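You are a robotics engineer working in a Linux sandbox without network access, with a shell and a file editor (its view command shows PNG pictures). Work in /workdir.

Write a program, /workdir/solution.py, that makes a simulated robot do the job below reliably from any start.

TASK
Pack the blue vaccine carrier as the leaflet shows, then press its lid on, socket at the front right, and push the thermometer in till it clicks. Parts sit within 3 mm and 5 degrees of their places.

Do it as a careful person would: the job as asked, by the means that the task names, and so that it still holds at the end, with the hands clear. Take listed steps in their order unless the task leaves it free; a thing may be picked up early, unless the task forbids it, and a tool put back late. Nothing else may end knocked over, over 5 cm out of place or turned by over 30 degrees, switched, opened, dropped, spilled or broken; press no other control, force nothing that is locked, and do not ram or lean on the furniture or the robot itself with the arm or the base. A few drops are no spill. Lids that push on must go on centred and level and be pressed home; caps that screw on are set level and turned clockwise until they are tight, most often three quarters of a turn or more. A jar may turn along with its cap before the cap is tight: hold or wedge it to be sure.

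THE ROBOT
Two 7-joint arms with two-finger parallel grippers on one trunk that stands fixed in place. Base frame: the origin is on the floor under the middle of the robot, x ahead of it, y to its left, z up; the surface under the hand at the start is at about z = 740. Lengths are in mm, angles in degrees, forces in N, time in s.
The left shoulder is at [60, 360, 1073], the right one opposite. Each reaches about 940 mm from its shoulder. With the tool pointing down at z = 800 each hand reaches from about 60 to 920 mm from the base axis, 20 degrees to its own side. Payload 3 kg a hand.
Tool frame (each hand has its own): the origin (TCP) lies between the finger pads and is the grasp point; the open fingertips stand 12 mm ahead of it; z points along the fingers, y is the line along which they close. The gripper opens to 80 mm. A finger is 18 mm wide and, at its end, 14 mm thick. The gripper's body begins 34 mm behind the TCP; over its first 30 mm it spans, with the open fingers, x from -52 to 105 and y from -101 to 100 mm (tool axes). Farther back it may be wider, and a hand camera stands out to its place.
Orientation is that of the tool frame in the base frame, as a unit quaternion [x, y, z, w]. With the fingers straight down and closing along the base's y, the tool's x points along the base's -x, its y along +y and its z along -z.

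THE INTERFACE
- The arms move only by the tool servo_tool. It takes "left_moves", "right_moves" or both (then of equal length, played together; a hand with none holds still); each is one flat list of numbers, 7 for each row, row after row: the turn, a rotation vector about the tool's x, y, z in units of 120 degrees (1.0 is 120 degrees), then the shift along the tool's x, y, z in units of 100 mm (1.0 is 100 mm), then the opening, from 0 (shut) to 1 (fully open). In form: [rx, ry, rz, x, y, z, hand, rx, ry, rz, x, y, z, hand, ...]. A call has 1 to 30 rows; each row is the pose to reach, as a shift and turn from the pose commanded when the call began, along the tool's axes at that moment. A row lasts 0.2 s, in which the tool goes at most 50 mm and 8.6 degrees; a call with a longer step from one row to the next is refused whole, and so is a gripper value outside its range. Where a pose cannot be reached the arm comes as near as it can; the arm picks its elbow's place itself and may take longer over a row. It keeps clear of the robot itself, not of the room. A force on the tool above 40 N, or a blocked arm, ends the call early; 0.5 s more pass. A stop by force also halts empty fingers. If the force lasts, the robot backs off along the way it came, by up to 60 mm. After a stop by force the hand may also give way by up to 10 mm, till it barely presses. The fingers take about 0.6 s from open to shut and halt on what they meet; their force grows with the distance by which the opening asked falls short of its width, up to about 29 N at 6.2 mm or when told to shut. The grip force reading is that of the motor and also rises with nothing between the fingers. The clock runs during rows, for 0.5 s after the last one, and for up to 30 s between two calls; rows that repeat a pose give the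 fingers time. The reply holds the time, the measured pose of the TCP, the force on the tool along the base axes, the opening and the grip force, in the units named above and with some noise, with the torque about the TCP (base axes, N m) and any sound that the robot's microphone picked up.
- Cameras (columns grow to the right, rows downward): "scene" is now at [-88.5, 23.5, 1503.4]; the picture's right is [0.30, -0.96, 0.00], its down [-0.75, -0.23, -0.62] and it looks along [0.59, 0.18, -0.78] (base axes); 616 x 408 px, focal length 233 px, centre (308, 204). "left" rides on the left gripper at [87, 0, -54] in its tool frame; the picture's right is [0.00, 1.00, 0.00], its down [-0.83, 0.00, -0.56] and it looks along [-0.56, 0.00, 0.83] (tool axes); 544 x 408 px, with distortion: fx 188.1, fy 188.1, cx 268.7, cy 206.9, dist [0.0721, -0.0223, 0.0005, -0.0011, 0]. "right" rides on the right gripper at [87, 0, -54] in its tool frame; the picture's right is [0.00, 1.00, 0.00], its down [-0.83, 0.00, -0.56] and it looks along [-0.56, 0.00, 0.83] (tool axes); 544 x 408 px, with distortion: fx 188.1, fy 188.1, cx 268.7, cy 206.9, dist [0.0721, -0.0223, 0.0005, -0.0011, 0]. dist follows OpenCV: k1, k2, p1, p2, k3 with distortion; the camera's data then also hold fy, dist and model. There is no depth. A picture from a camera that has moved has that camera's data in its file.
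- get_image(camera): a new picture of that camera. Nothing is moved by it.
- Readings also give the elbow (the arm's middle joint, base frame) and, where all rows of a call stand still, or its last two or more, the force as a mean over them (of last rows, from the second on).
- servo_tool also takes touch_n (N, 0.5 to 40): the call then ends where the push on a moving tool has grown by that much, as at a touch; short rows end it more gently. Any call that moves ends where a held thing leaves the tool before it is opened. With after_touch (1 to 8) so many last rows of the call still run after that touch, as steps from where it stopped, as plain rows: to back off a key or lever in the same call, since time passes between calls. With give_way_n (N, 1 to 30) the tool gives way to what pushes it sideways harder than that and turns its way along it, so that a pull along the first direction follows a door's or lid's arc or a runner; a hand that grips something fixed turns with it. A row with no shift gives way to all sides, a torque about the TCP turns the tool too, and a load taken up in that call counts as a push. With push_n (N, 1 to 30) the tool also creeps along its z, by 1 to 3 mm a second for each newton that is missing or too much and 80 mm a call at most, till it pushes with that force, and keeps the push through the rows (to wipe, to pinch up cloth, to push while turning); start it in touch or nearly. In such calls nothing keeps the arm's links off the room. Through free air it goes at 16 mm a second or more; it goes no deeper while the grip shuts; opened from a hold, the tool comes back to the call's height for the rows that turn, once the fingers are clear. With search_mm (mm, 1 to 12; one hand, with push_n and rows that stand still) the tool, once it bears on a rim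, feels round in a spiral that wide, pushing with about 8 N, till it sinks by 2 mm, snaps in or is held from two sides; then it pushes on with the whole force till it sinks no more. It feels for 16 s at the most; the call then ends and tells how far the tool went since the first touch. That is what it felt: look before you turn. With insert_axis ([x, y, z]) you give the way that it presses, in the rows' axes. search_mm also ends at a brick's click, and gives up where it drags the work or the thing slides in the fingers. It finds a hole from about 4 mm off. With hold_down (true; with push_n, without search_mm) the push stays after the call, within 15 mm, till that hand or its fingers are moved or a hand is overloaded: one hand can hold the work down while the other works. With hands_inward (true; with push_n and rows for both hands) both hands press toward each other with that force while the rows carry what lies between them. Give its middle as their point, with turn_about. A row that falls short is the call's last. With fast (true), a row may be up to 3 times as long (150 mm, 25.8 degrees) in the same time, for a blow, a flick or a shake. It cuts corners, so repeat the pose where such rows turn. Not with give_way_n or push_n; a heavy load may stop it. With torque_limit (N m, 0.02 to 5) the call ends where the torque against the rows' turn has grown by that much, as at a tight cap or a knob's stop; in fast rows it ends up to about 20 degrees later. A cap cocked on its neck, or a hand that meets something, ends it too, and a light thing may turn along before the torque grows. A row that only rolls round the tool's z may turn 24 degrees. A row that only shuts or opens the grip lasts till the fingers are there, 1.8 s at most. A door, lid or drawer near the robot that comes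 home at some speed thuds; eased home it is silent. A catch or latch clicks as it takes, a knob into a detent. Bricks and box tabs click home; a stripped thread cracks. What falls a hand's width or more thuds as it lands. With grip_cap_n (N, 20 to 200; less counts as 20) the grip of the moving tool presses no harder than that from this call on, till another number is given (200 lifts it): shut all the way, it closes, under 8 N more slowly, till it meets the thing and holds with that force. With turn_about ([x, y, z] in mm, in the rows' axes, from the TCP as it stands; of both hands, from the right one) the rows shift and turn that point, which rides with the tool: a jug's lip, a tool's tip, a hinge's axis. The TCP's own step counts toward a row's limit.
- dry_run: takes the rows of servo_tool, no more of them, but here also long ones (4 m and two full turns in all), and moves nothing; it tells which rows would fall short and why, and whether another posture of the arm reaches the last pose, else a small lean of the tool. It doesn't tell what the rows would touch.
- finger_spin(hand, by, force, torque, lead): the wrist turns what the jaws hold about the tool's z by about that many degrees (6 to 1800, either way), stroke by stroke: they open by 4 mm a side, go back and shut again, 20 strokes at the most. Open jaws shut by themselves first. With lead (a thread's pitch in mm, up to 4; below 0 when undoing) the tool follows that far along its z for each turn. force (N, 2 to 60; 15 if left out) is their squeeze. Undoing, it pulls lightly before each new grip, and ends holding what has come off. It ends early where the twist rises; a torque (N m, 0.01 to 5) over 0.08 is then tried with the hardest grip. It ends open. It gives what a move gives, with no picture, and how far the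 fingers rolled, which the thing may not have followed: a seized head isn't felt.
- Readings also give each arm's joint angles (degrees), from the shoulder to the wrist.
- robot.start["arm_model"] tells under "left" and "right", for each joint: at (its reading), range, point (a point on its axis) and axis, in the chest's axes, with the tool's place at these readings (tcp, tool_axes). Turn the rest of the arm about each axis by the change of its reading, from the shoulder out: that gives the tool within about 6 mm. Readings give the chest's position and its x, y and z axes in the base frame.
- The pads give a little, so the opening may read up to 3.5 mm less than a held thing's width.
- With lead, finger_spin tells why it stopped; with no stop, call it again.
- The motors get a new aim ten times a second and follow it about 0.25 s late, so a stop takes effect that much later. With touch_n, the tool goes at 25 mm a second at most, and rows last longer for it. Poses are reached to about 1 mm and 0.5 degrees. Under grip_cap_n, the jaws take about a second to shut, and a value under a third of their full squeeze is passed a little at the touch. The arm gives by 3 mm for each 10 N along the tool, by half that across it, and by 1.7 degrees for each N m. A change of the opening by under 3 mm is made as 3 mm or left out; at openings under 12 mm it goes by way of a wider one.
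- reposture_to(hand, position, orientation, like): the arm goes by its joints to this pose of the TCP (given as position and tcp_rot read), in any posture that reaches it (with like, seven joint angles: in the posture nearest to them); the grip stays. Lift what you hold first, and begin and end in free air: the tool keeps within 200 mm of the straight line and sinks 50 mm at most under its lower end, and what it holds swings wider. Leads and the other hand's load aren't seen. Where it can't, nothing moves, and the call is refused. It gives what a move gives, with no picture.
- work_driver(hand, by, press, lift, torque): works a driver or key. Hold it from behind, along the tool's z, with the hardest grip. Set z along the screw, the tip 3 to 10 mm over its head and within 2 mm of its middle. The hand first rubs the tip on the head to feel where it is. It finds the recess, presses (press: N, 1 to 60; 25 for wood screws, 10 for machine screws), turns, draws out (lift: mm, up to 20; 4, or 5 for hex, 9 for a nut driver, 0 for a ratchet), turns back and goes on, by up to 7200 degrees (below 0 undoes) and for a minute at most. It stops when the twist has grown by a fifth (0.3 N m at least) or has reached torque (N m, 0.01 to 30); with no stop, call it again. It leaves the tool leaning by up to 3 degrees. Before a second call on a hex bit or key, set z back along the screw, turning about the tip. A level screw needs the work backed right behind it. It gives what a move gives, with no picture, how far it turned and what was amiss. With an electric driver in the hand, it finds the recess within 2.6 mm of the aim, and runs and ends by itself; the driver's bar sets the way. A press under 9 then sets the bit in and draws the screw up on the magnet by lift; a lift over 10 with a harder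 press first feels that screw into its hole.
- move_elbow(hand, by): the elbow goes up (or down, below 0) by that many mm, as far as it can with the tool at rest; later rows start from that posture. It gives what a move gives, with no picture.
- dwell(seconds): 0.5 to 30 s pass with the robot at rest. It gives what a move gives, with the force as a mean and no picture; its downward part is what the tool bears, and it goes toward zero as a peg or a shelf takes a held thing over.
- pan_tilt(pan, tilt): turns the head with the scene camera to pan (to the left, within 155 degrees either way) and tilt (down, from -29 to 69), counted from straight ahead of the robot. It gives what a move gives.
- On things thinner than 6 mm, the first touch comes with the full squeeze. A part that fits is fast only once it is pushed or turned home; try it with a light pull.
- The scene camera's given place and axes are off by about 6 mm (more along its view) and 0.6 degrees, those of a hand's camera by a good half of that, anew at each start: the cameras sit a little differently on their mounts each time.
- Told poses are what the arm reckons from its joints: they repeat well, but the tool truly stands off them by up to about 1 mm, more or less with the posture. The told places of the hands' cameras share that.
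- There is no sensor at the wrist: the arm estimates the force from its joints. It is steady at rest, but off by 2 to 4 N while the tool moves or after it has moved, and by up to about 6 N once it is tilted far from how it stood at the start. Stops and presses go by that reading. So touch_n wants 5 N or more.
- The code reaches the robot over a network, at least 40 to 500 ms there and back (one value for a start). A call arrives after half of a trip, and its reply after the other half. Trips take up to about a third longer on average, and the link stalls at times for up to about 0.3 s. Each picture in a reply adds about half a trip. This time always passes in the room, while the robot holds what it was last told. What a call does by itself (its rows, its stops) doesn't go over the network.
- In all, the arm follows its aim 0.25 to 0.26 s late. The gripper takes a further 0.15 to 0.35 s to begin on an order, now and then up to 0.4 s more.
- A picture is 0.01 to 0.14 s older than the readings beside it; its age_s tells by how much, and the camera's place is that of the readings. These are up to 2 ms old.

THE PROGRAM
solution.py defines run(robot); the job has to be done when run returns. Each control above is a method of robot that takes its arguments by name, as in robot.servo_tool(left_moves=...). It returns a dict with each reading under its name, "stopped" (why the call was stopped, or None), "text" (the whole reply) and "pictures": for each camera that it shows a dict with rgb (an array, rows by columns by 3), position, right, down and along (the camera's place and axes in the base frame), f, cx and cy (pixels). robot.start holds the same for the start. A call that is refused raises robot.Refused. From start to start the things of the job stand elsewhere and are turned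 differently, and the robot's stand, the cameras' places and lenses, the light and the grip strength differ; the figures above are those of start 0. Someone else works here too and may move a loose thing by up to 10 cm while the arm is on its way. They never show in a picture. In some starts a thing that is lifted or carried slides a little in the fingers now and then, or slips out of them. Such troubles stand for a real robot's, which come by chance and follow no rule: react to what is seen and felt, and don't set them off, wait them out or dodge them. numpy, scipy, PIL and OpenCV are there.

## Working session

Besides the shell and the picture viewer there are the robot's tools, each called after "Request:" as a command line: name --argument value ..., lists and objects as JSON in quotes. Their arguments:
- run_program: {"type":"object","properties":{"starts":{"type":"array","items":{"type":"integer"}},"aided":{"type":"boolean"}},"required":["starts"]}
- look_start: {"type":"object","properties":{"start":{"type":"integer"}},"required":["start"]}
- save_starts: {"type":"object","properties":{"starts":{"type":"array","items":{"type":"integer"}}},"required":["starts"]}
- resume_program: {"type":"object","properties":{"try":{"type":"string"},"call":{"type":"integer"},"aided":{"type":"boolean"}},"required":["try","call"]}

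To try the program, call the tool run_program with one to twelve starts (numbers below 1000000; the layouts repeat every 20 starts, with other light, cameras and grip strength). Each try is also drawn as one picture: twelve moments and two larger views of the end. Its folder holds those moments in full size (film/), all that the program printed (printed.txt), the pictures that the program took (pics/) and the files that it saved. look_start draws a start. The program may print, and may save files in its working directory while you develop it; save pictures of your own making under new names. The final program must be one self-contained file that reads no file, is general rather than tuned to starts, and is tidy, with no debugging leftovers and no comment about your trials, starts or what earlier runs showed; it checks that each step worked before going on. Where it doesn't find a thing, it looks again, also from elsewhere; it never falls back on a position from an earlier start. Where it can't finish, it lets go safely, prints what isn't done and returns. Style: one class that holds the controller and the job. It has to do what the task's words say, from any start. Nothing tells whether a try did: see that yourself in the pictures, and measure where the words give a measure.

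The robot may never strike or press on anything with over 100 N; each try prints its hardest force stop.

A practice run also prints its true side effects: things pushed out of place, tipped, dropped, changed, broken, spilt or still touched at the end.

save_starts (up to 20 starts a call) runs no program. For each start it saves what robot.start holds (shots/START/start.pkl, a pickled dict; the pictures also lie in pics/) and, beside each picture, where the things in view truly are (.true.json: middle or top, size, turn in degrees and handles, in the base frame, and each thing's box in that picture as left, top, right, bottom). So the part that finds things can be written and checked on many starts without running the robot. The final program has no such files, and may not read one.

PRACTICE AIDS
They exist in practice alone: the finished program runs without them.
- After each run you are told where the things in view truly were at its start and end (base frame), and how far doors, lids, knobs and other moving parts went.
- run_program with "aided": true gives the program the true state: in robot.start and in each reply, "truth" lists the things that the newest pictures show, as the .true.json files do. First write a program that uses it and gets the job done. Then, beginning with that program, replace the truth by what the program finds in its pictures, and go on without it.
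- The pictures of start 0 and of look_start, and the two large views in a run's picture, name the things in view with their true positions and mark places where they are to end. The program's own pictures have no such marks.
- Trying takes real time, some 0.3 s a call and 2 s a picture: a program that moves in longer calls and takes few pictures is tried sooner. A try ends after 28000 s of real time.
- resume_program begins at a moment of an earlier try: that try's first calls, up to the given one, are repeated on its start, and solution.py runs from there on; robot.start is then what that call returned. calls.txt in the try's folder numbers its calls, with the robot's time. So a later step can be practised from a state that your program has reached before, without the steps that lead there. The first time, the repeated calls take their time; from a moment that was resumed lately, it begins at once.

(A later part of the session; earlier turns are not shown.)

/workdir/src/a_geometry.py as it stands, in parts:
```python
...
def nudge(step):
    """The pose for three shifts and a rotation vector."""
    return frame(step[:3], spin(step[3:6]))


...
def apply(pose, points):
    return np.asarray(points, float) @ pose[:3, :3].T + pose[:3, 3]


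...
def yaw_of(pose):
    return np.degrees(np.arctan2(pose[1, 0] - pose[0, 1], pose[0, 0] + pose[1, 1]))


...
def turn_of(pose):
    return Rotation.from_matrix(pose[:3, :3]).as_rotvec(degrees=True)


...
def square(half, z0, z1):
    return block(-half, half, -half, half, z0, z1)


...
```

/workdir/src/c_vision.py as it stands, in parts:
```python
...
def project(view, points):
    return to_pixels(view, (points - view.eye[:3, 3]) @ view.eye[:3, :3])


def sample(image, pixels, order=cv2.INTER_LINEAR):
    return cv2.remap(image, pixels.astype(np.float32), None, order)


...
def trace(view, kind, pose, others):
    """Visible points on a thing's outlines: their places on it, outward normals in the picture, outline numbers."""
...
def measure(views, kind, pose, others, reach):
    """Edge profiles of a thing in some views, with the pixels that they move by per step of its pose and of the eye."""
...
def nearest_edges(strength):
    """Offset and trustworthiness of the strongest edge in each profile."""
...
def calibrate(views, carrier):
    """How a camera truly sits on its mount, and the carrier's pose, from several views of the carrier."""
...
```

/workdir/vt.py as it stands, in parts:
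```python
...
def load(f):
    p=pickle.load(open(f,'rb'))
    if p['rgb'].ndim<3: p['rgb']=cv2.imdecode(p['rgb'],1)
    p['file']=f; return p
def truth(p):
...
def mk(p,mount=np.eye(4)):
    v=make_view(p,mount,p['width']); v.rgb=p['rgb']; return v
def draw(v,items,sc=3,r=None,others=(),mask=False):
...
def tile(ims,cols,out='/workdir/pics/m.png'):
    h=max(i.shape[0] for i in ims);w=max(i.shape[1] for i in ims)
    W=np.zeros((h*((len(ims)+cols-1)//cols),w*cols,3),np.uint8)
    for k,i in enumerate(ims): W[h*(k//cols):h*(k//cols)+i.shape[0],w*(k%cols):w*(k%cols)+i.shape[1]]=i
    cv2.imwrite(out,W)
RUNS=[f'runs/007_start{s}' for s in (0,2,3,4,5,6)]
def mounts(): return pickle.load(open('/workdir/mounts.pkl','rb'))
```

```bash
cd /workdir; cat > t6.py <<'E'
from vt import *
M=mounts(); ims=[]
for d,h in((RUNS[2],'right'),(RUNS[4],'right')):
    q=[p for p in map(load,sorted(glob.glob(d+'/p*_calib.pkl'))) if p['hand']==h]; T=[t[1] for t in truth(q[0]) if t[0]=='carrier'][0]; vs=[mk(p) for p in q]
    m,C=calibrate(vs,T)
    print(m[:3,3],turn_of(m),(C-T)[:2,3],yaw_of(C)-yaw_of(T))
    for v in vs: print('   ',fit([v],'carrier',C,(.01,.01,0,0,0,.01),reaches=(1.5,))[1])
    ims+=[draw(v,[('carrier',C)],sc=2,r=160,mask=True) for v in (vs[0],vs[1],vs[4])]
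tile(ims,3)
E
python3 t6.py
```

```text
[2.22 3.3  6.5 ] [-0.19  0.74 -0.03] [ 0.2  -0.69] 0.34841417689036325
    [0.29 0.54 0.75 0.63 0.54]
    [0.03 0.84 0.27 0.88 0.58]
    [0.06 0.6  0.53 0.66 0.67]
    [0.05 0.1  0.25 0.4  0.84]
    [0.22 0.54 0.27 0.39 0.73]
[-3.02  2.68 -0.28] [ 0.51  0.48 -0.17] [-0.23 -1.08] -0.07978792110282618
    [0.64 0.42 0.41 0.35 0.88]
    [0.86 0.16 0.17 0.15 0.72]
    [0.05 0.07 0.33 0.32 0.85]
    [0.51 0.34 0.35 0.33 0.84]
    [0.24 0.27 0.41 0.36 0.79]
```

View /workdir/pics/m.png

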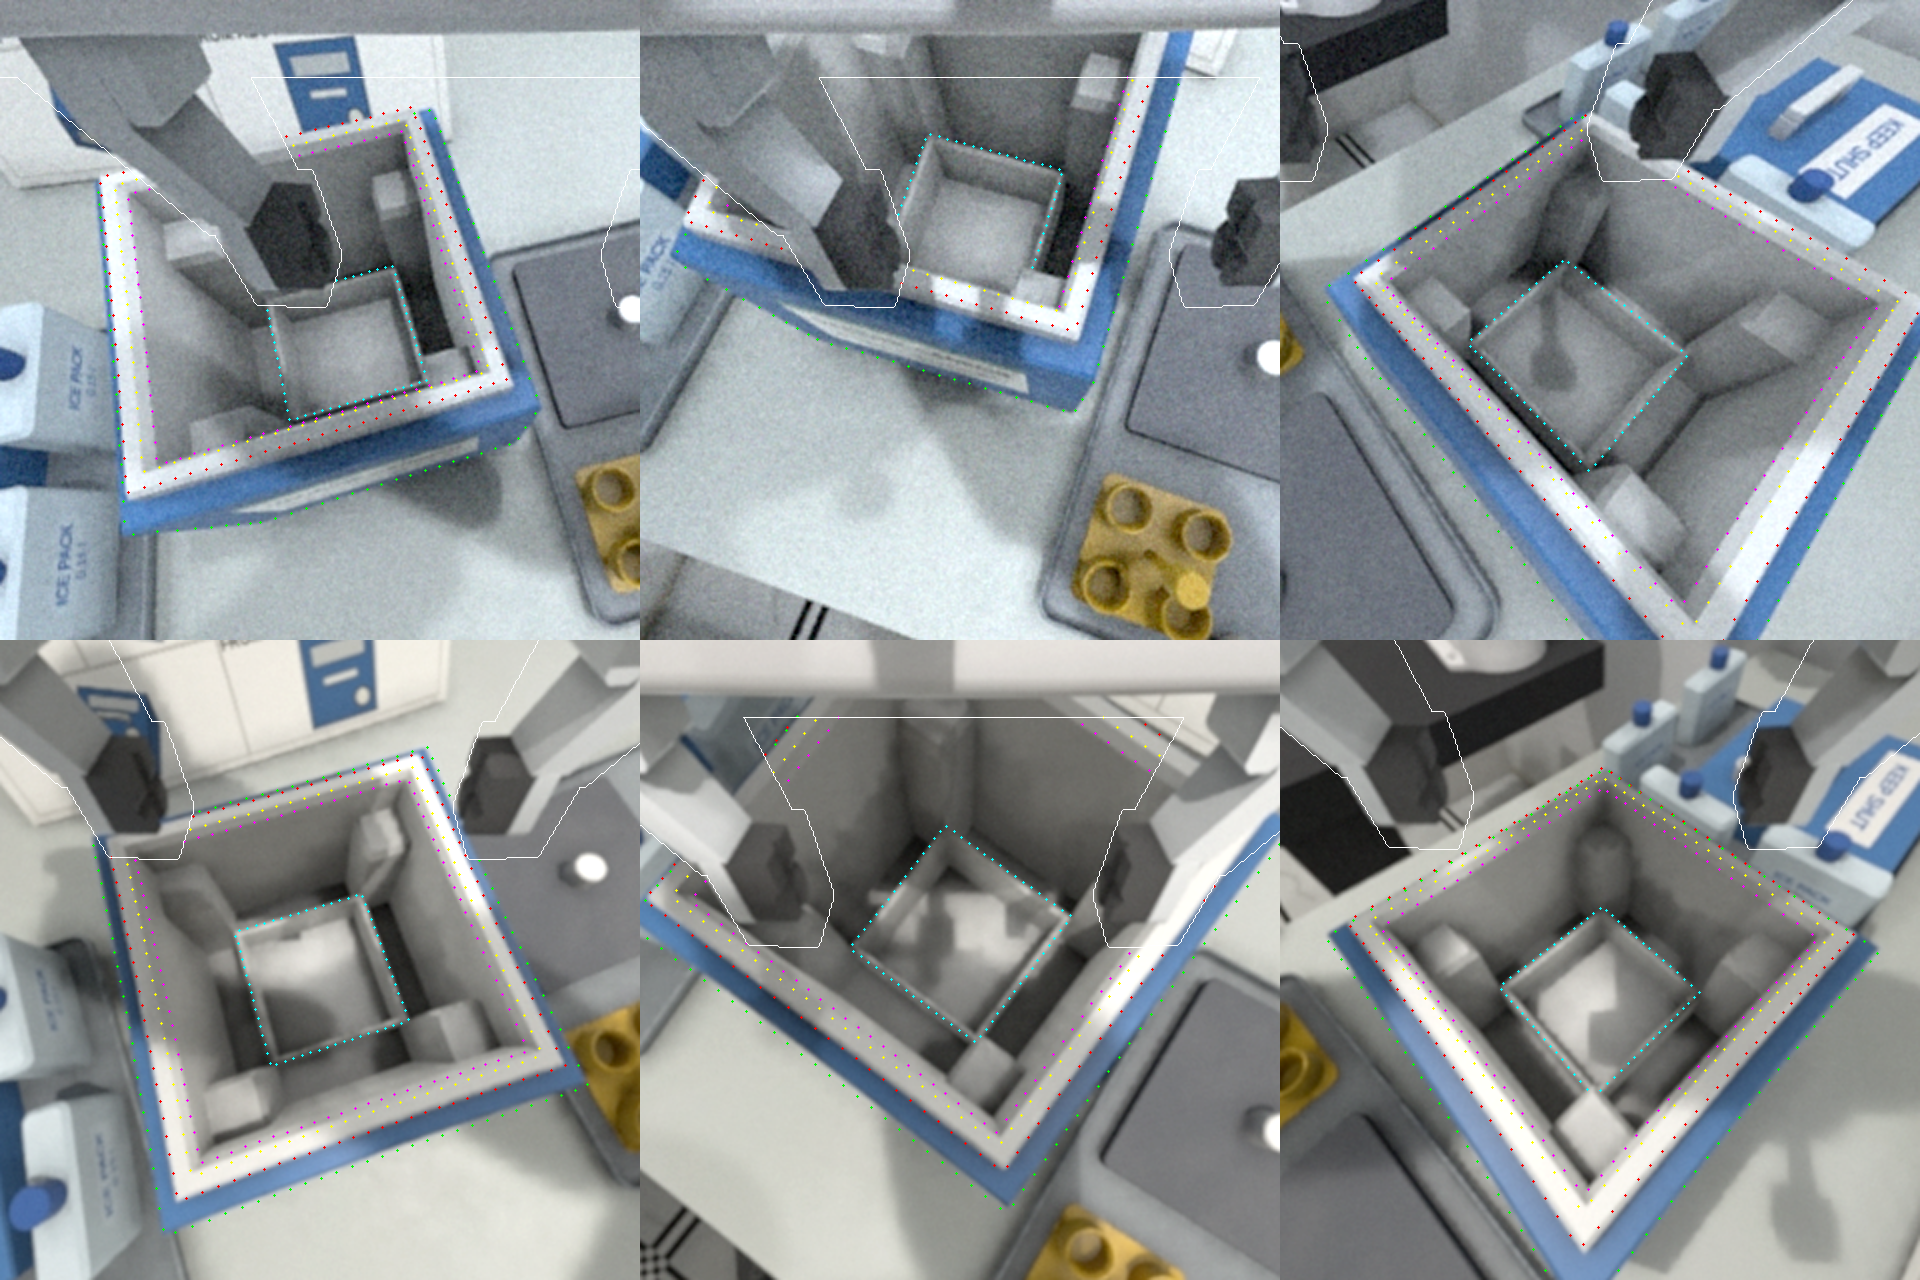

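```bash
cd /workdir; cat > t7.py <<'E'
from vt import *
import vt
sets=[]
for d in RUNS:
    ps=[load(f) for f in sorted(glob.glob(d+'/p*_calib.pkl'))]
    for h in('left','right'):
        q=[p for p in ps if p['hand']==h]; sets.append((d,h,[t[1] for t in truth(q[0]) if t[0]=='carrier'][0],[mk(p) for p in q]))
def shape(x):
    OUTLINES['carrier']=[(square(x['lip'],x['lip0'],x['lip1']),'blue',-1),(square(x['out'],x['out0'],x['out1']),'blue',1),(square(x['c'],x['lip1'],x['lip1']),'light',0),(square(x['d'],x['dz'],x['dz']),'light',0),(square(x['f'],x['fz'],x['fz']),'light',0)]
def score(x,verbose=False,fs=1):
    shape(x); tot=[]
    for d,h,T,vs in sets:
        for v in vs: v.eye=v.told; v.focal=188.1*fs
        m,C=calibrate(vs,T); s,r,n=measure(vs,'carrier',C,(),2); o,t=nearest_edges(s); w=t*np.exp(-o**2/.72); tot.append(w.mean())
        if verbose: print(d[-6:],h,m[:3,3],turn_of(m),(C-T)[:2,3],round(yaw_of(C)-yaw_of(T),2),np.array([w[n==i].mean() for i in range(5)]),np.array([np.median(o[(n==i)&(t>.5)]) for i in range(5)]))
    return np.array(tot)
x=dict(lip=90.1,lip0=123,lip1=137,out=105,out0=2,out1=121,c=82.9,d=79.9,dz=132.5,f=49.6,fz=56)
score(x,True)
for fs in(.99,.995,1,1.005,1.01): print(fs,score(x,fs=fs))
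E
python3 t7.py
```

```text
start0 left [ 0.29 -2.65  3.44] [-0.31  0.62  0.27] [-0.04 -0.08] 0.34 [0.18 0.5  0.68 0.66 0.59] [ 0.96  0.09 -0.16 -0.18  0.22]
start0 right [ 0.6  -2.08  5.1 ] [-0.25 -0.03 -0.12] [ 0.15 -0.73] 0.2 [0.36 0.57 0.68 0.67 0.72] [ 0.58  0.07 -0.14 -0.22 -0.07]
start2 left [1.31 3.75 2.95] [-0.46  0.14 -0.08] [0.22 0.72] -0.25 [0.25 0.61 0.72 0.72 0.66] [ 0.83  0.11 -0.11 -0.14  0.19]
start2 right [-1.86  0.69 -2.17] [ 0.49  0.76 -0.11] [-0.67  0.29] -0.1 [0.47 0.34 0.37 0.34 0.64] [ 0.43 -0.25 -0.18 -0.19 -0.02]
start3 left [-0.1  -1.96  8.87] [ 0.01  0.55 -0.04] [-0.94 -0.13] 0.03 [0.29 0.58 0.74 0.73 0.7 ] [ 0.65  0.03 -0.08 -0.11  0.2 ]
start3 right [2.34 5.65 6.68] [ 0.26  0.94 -0.01] [-0.77  0.26] 0.41 [0.32 0.4  0.28 0.45 0.54] [ 0.69 -0.46 -0.12 -0.31 -0.08]
start4 left [0.87 0.86 2.55] [-0.16  0.18  0.09] [ 0.61 -0.52] 0.05 [0.25 0.6  0.61 0.66 0.56] [ 0.73 -0.04 -0.23 -0.18  0.39]
start4 right [2.27 4.14 4.11] [ 0.86 -0.04  0.18] [0.43 0.03] -0.13 [0.53 0.25 0.25 0.33 0.65] [ 0.36 -0.23 -0.56 -0.27  0.06]
start5 left [ 3.22  1.29 -0.86] [-0.39  0.08 -0.03] [-0.08 -1.02] 0.27 [0.24 0.55 0.66 0.69 0.64] [ 0.84  0.02 -0.15 -0.15  0.18]
start5 right [-2.89  1.93  0.22] [ 0.38  0.4  -0.28] [-0.5 -1.4] 0.27 [0.46 0.2  0.25 0.22 0.59] [ 0.11 -0.34 -0.18 -0.16  0.21]
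start6 left [ 1.6   2.4  -1.11] [-0.03  0.19 -0.09] [ 0.38 -0.43] 0.18 [0.25 0.57 0.74 0.69 0.72] [ 0.83  0.05 -0.1  -0.15  0.05]
start6 right [2.08 0.91 2.95] [-0.42 -0.13  0.14] [-0.44 -0.14] 0.04 [0.26 0.6  0.68 0.68 0.66] [ 0.72  0.   -0.1  -0.16  0.12]
0.99 [0.52 0.6  0.58 0.43 0.59 0.4  0.53 0.4  0.56 0.33 0.59 0.57]
0.995 [0.52 0.6  0.59 0.43 0.6  0.39 0.53 0.4  0.56 0.33 0.59 0.57]
1 [0.51 0.59 0.59 0.43 0.6  0.39 0.53 0.4  0.55 0.33 0.59 0.57]
1.005 [0.5  0.59 0.58 0.43 0.6  0.38 0.53 0.39 0.54 0.33 0.59 0.57]
1.01 [0.47 0.58 0.57 0.43 0.59 0.38 0.53 0.39 0.52 0.33 0.58 0.56]
```

```bash
cd /workdir; cat > t8.py <<'E'
from vt import *
M=mounts(); ims=[]
for d,h,i in((RUNS[4],'right',1),(RUNS[4],'left',1),(RUNS[3],'right',1)):
    q=[p for p in map(load,sorted(glob.glob(d+'/p*_calib.pkl'))) if p['hand']==h]; T=[t[1] for t in truth(q[0]) if t[0]=='carrier'][0]; vs=[mk(p) for p in q]
    m,C=calibrate(vs,T); v=vs[i]; print(d,h,[round(p.get('age_s',-1),2) for p in q])
    P,n,num=trace(v,'carrier',C,()); k=np.where(num==1)[0]; u=project(v,apply(C,P[k])); k2=np.argsort(u[:,1])[:12]
    off=np.arange(-7,7.1,1.); L=u[k2][:,None]+off[:,None]*n[k][k2][:,None]
    print(sample(v.rgb.astype(np.float32),L).mean(0).T.round(0))
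    ims.append(draw(v,[('carrier',C)],sc=4,r=200)[900:1500,300:1000])
tile(ims,3)
E
python3 t8.py
```

```text
runs/007_start5 right [0.05, 0.04, 0.04, 0.02, 0.05]
[[40. 40. 40. 41. 47. 57. 65. 69. 69. 68. 67. 65. 64. 63. 63.]
 [57. 57. 56. 55. 58. 65. 70. 72. 71. 69. 68. 67. 65. 64. 64.]
 [80. 80. 79. 75. 74. 75. 74. 72. 68. 66. 65. 63. 62. 61. 61.]]
runs/007_start5 left [0.03, 0.05, 0.04, 0.03, 0.02]
[[ 50.  51.  51.  52.  52.  53.  56.  71.  95. 104. 105. 107. 108. 109. 110.]
 [ 82.  83.  84.  85.  86.  86.  85.  93. 109. 113. 113. 114. 116. 117. 118.]
 [122. 125. 126. 128. 129. 127. 121. 118. 121. 117. 113. 113. 114. 115. 117.]]
runs/007_start4 right [0.05, 0.04, 0.03, 0.02, 0.04]
[[ 32.  30.  31.  39.  51.  63.  73.  80.  90. 102. 107. 108. 109. 110. 110.]
 [ 53.  51.  51.  57.  67.  77.  86.  91. 100. 110. 115. 115. 116. 117. 118.]
 [ 80.  77.  76.  80.  86.  92.  97.  99. 104. 112. 114. 114. 115. 116. 116.]]
```

View /workdir/pics/m.png

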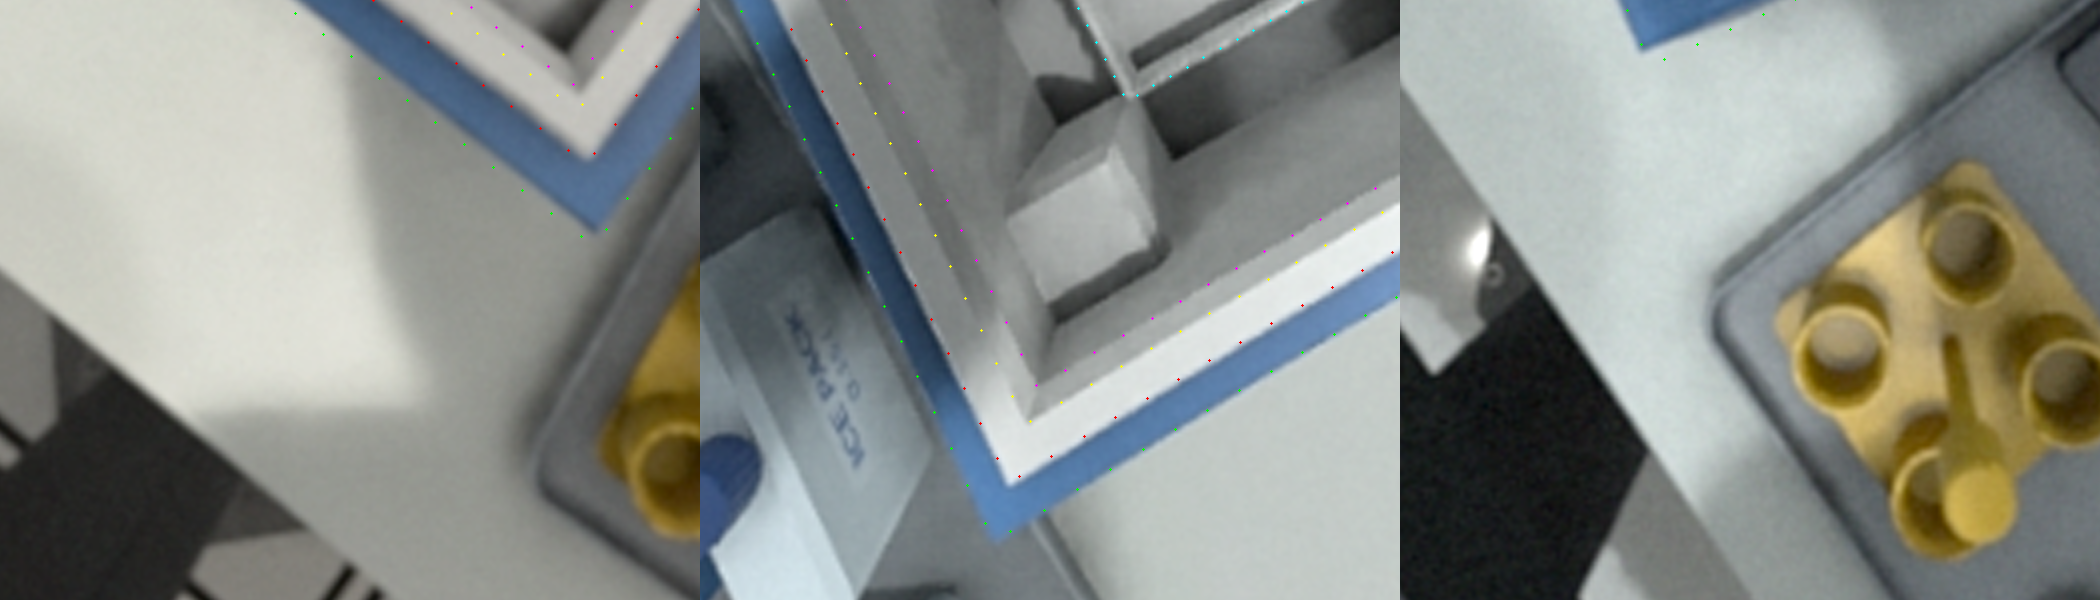

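```bash
cd /workdir; cat > t9.py <<'E'
from vt import *
OUTLINES['carrier'][0]=(square(90.8,123,137),'blue',-1)
for d,h in((RUNS[4],'right'),(RUNS[3],'right'),(RUNS[1],'right'),(RUNS[2],'right'),(RUNS[4],'left')):
    q=[p for p in map(load,sorted(glob.glob(d+'/p*_calib.pkl'))) if p['hand']==h]; T=[t[1] for t in truth(q[0]) if t[0]=='carrier'][0]; vs=[mk(p) for p in q]
    print(d,h)
    for p,v in zip(q,vs):
        C,ql=fit([v],'carrier',T@nudge([0,0,100,0,0,0])@nudge([0,0,-100,0,0,0]),(6,6,6,1.5,1.5,1.5),reaches=(14,8,5,2.5,2,1.5,1.5))
        m=inv(v.told)@T@inv(C)@v.told
        print('  ',m[:3,3],turn_of(m),ql,'cam in tool',(inv(p['tcp'])@v.told)[:3,3],p['age_s'])
E
python3 t9.py; grep calib runs/007_start5/printed.txt | cut -c1-150
```

```text
runs/007_start5 right
   [-2.97 -2.72 -1.93] [-0.57  0.58 -0.25] [0.47 0.65 0.71 0.53 0.71] cam in tool [ 86.67  -0.92 -52.53] 0.053
   [-1.17  4.1  -1.84] [ 0.79  0.22 -0.22] [0.86 0.23 0.12 0.17 0.68] cam in tool [ 86.44  -1.44 -52.71] 0.036
   [-1.02 -2.84 -2.56] [-0.7   0.11 -0.18] [0.04 0.51 0.44 0.86 0.65] cam in tool [ 86.38  -1.16 -52.58] 0.04
   [-1.35 -0.43 -1.57] [-0.21  0.14 -0.22] [0.31 0.67 0.65 0.54 0.69] cam in tool [ 86.44  -0.9  -52.98] 0.022
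   [-4.61  3.81 -0.86] [0.65 0.59 0.28] [0.34 0.42 0.39 0.42 0.71] cam in tool [ 86.75  -1.15 -52.47] 0.05
runs/007_start4 right
   [ 1.64 -0.49  2.37] [0.05 0.11 0.14] [0.61 0.7  0.81 0.75 0.79] cam in tool [ 86.62  -0.84 -53.15] 0.052
   [-3.07  2.39 -3.39] [ 1.06  0.8  -0.13] [0.22 0.78 0.09 0.54 0.52] cam in tool [ 86.95  -1.17 -53.58] 0.043
   [ 2.3  -0.03  0.76] [ 0.19 -0.1   0.3 ] [0.14 0.66 0.45 0.64 0.43] cam in tool [ 86.7   -1.31 -53.12] 0.03
   [ 3.13 -0.97  2.63] [-0.13 -0.1   0.06] [0.5  0.72 0.75 0.64 0.67] cam in tool [ 86.61  -1.22 -53.32] 0.022
   [ 3.68 -1.55  2.34] [-0.35 -0.35  0.05] [0.39 0.58 0.77 0.77 0.75] cam in tool [ 86.55  -0.86 -53.08] 0.035
runs/007_start2 right
   [-1.53 -2.42 -3.43] [-0.16  0.52 -0.39] [0.63 0.77 0.81 0.63 0.82] cam in tool [ 86.62  -1.23 -52.01] 0.017
   [ 2.69 -1.27 -2.96] [ 0.08 -0.53 -0.58] [0.41 0.92 0.12 0.51 0.9 ] cam in tool [ 86.67  -0.02 -52.69] 0.033
   [-0.98 -1.56 -4.73] [ 0.17  0.48 -0.3 ] [0.08 0.9  0.48 0.91 0.7 ] cam in tool [ 86.75  -0.72 -52.88] 0.019
   [ 1.4  -2.58 -3.43] [-0.09  0.01 -0.45] [0.68 0.71 0.8  0.57 0.85] cam in tool [ 86.87  -1.08 -52.58] 0.043
   [ 1.1  -2.65 -3.98] [-0.12  0.26 -0.44] [0.19 0.45 0.78 0.72 0.72] cam in tool [ 87.19  -0.63 -52.85] 0.026
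runs/007_start3 right
   [5.   3.01 6.5 ] [-0.29  0.43  0.15] [0.44 0.58 0.58 0.76 0.63] cam in tool [ 86.31  -1.4  -52.46] 0.04
   [4.08 5.28 3.19] [0.31 0.61 0.27] [0.44 0.81 0.06 0.83 0.63] cam in tool [ 86.69  -1.39 -52.81] 0.023
   [4.64 1.77 5.74] [-0.54  0.45  0.23] [0.09 0.6  0.5  0.9  0.65] cam in tool [ 86.94  -0.69 -52.53] 0.015
   [6.08 6.26 6.19] [0.45 0.19 0.15] [0.42 0.78 0.31 0.66 0.8 ] cam in tool [ 86.56  -1.53 -53.  ] 0.026
   [2.88 5.47 6.18] [0.22 0.75 0.58] [0.83 0.78 0.39 0.57 0.7 ] cam in tool [ 87.29  -1.11 -53.22] 0.015
runs/007_start5 left
   [ 4.41  0.67 -1.31] [-0.71 -0.04  0.26] [0.73 0.85 0.8  0.79 0.93] cam in tool [ 86.02   0.36 -53.04] 0.029
   [ 4.68  1.56 -0.84] [-0.2  -0.09  0.2 ] [0.94 0.76 0.86 0.76 0.88] cam in tool [ 86.81  -0.32 -53.65] 0.047
   [ 4.07  1.11 -1.12] [-0.38  0.1   0.09] [0.34 0.56 0.51 0.78 0.88] cam in tool [ 86.9   -0.3  -53.88] 0.045
   [ 3.27  2.55 -1.5 ] [0.14 0.09 0.08] [0.66 0.76 0.72 0.66 0.76] cam in tool [ 86.71  -0.28 -53.8 ] 0.027
   [ 3.98  1.5  -1.7 ] [-0.21 -0.28  0.11] [0.12 0.55 0.79 0.84 0.88] cam in tool [ 86.62  -0.35 -53.14] 0.021
[8] calib right [627.6  53.7 982.5] w 79.9 F [-0.1, 0.1, 1.3] j [22 42 16 70  5 81 51]  []
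[11] calib right [586.2  33.  939.9] w 79.9 F [-0.5, 1.1, 2.3] j [ 25  50  19  62 -12  99   6]  []
[13] calib right [577.4  25.5 993.6] w 79.9 F [0.3, 1.5, -0.8] j [ 16  20  23 106 -10  52   6]  []
[17] calib right [618.7  66.3 983.5] w 79.9 F [-0.4, 1.0, -0.1] j [ 26  43  23  69 -29  85 -40]  []
[19] calib right [635.3  41.6 981.7] w 79.9 F [-0.2, 0.1, 0.2] j [  8  37  36  86 -27  65 -86]  []
[28] calib left [628.1  60.5 984.3] w 79.9 F [0.3, -1.3, 2.0] j [22 28  2 91 14 74 45]  []
[31] calib left [636.4  47.8 940.5] w 79.9 F [-0.9, 0.5, 0.2] j [24 48  7 62 -4 99  2]  []
[33] calib left [573.8  82.  992.8] w 79.9 F [-0.4, -0.9, -0.4] j [ 20   9   9 120  -2  47   2]  []
[36] calib left [619.9  48.  982.9] w 79.9 F [-0.8, 1.2, 0.3] j [ 25  28  10  90 -20  75 -42]  []
[38] calib left [633.2  74.3 981.7] w 79.9 F [-1.1, -0.4, -0.3] j [ 11  21  18 104 -13  55 -93]  []
```

```bash
cd /workdir; cat > t10.py <<'E'
from vt import *
for d in RUNS:
    for f in ('p003','p008'):
        p=load(glob.glob(d+f'/{f}_calib.pkl')[0]); print(d[-6:],p['hand'],{k:p[k] for k in p if k in('f','fy','cx','cy','dist','model')})
OUTLINES['carrier'][0]=(square(90.8,123,137),'blue',-1)
ims=[]
for d,h in((RUNS[4],'right'),(RUNS[3],'right')):
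    q=[p for p in map(load,sorted(glob.glob(d+'/p*_calib.pkl'))) if p['hand']==h]; T=[t[1] for t in truth(q[0]) if t[0]=='carrier'][0]; vs=[mk(p) for p in q]
    v=vs[1]; ims.append(draw(v,[('carrier',T)],sc=2))
tile(ims,2)
E
python3 t10.py
```

```text
start0 right {'f': 188.1, 'cx': 268.7, 'cy': 206.9, 'fy': 188.1, 'dist': array([ 0.07, -0.02,  0.  , -0.  ,  0.  ]), 'model': 'radial'}
start0 left {'f': 188.1, 'cx': 268.7, 'cy': 206.9, 'fy': 188.1, 'dist': array([ 0.07, -0.02,  0.  , -0.  ,  0.  ]), 'model': 'radial'}
start2 right {'f': 188.1, 'cx': 268.7, 'cy': 206.9, 'fy': 188.1, 'dist': array([ 0.07, -0.02,  0.  , -0.  ,  0.  ]), 'model': 'radial'}
start2 left {'f': 188.1, 'cx': 268.7, 'cy': 206.9, 'fy': 188.1, 'dist': array([ 0.07, -0.02,  0.  , -0.  ,  0.  ]), 'model': 'radial'}
start3 right {'f': 188.1, 'cx': 268.7, 'cy': 206.9, 'fy': 188.1, 'dist': array([ 0.07, -0.02,  0.  , -0.  ,  0.  ]), 'model': 'radial'}
start3 left {'f': 188.1, 'cx': 268.7, 'cy': 206.9, 'fy': 188.1, 'dist': array([ 0.07, -0.02,  0.  , -0.  ,  0.  ]), 'model': 'radial'}
start4 right {'f': 188.1, 'cx': 268.7, 'cy': 206.9, 'fy': 188.1, 'dist': array([ 0.07, -0.02,  0.  , -0.  ,  0.  ]), 'model': 'radial'}
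start4 left {'f': 188.1, 'cx': 268.7, 'cy': 206.9, 'fy': 188.1, 'dist': array([ 0.07, -0.02,  0.  , -0.  ,  0.  ]), 'model': 'radial'}
start5 right {'f': 188.1, 'cx': 268.7, 'cy': 206.9, 'fy': 188.1, 'dist': array([ 0.07, -0.02,  0.  , -0.  ,  0.  ]), 'model': 'radial'}
start5 left {'f': 188.1, 'cx': 268.7, 'cy': 206.9, 'fy': 188.1, 'dist': array([ 0.07, -0.02,  0.  , -0.  ,  0.  ]), 'model': 'radial'}
start6 right {'f': 188.1, 'cx': 268.7, 'cy': 206.9, 'fy': 188.1, 'dist': array([ 0.07, -0.02,  0.  , -0.  ,  0.  ]), 'model': 'radial'}
start6 left {'f': 188.1, 'cx': 268.7, 'cy': 206.9, 'fy': 188.1, 'dist': array([ 0.07, -0.02,  0.  , -0.  ,  0.  ]), 'model': 'radial'}
```

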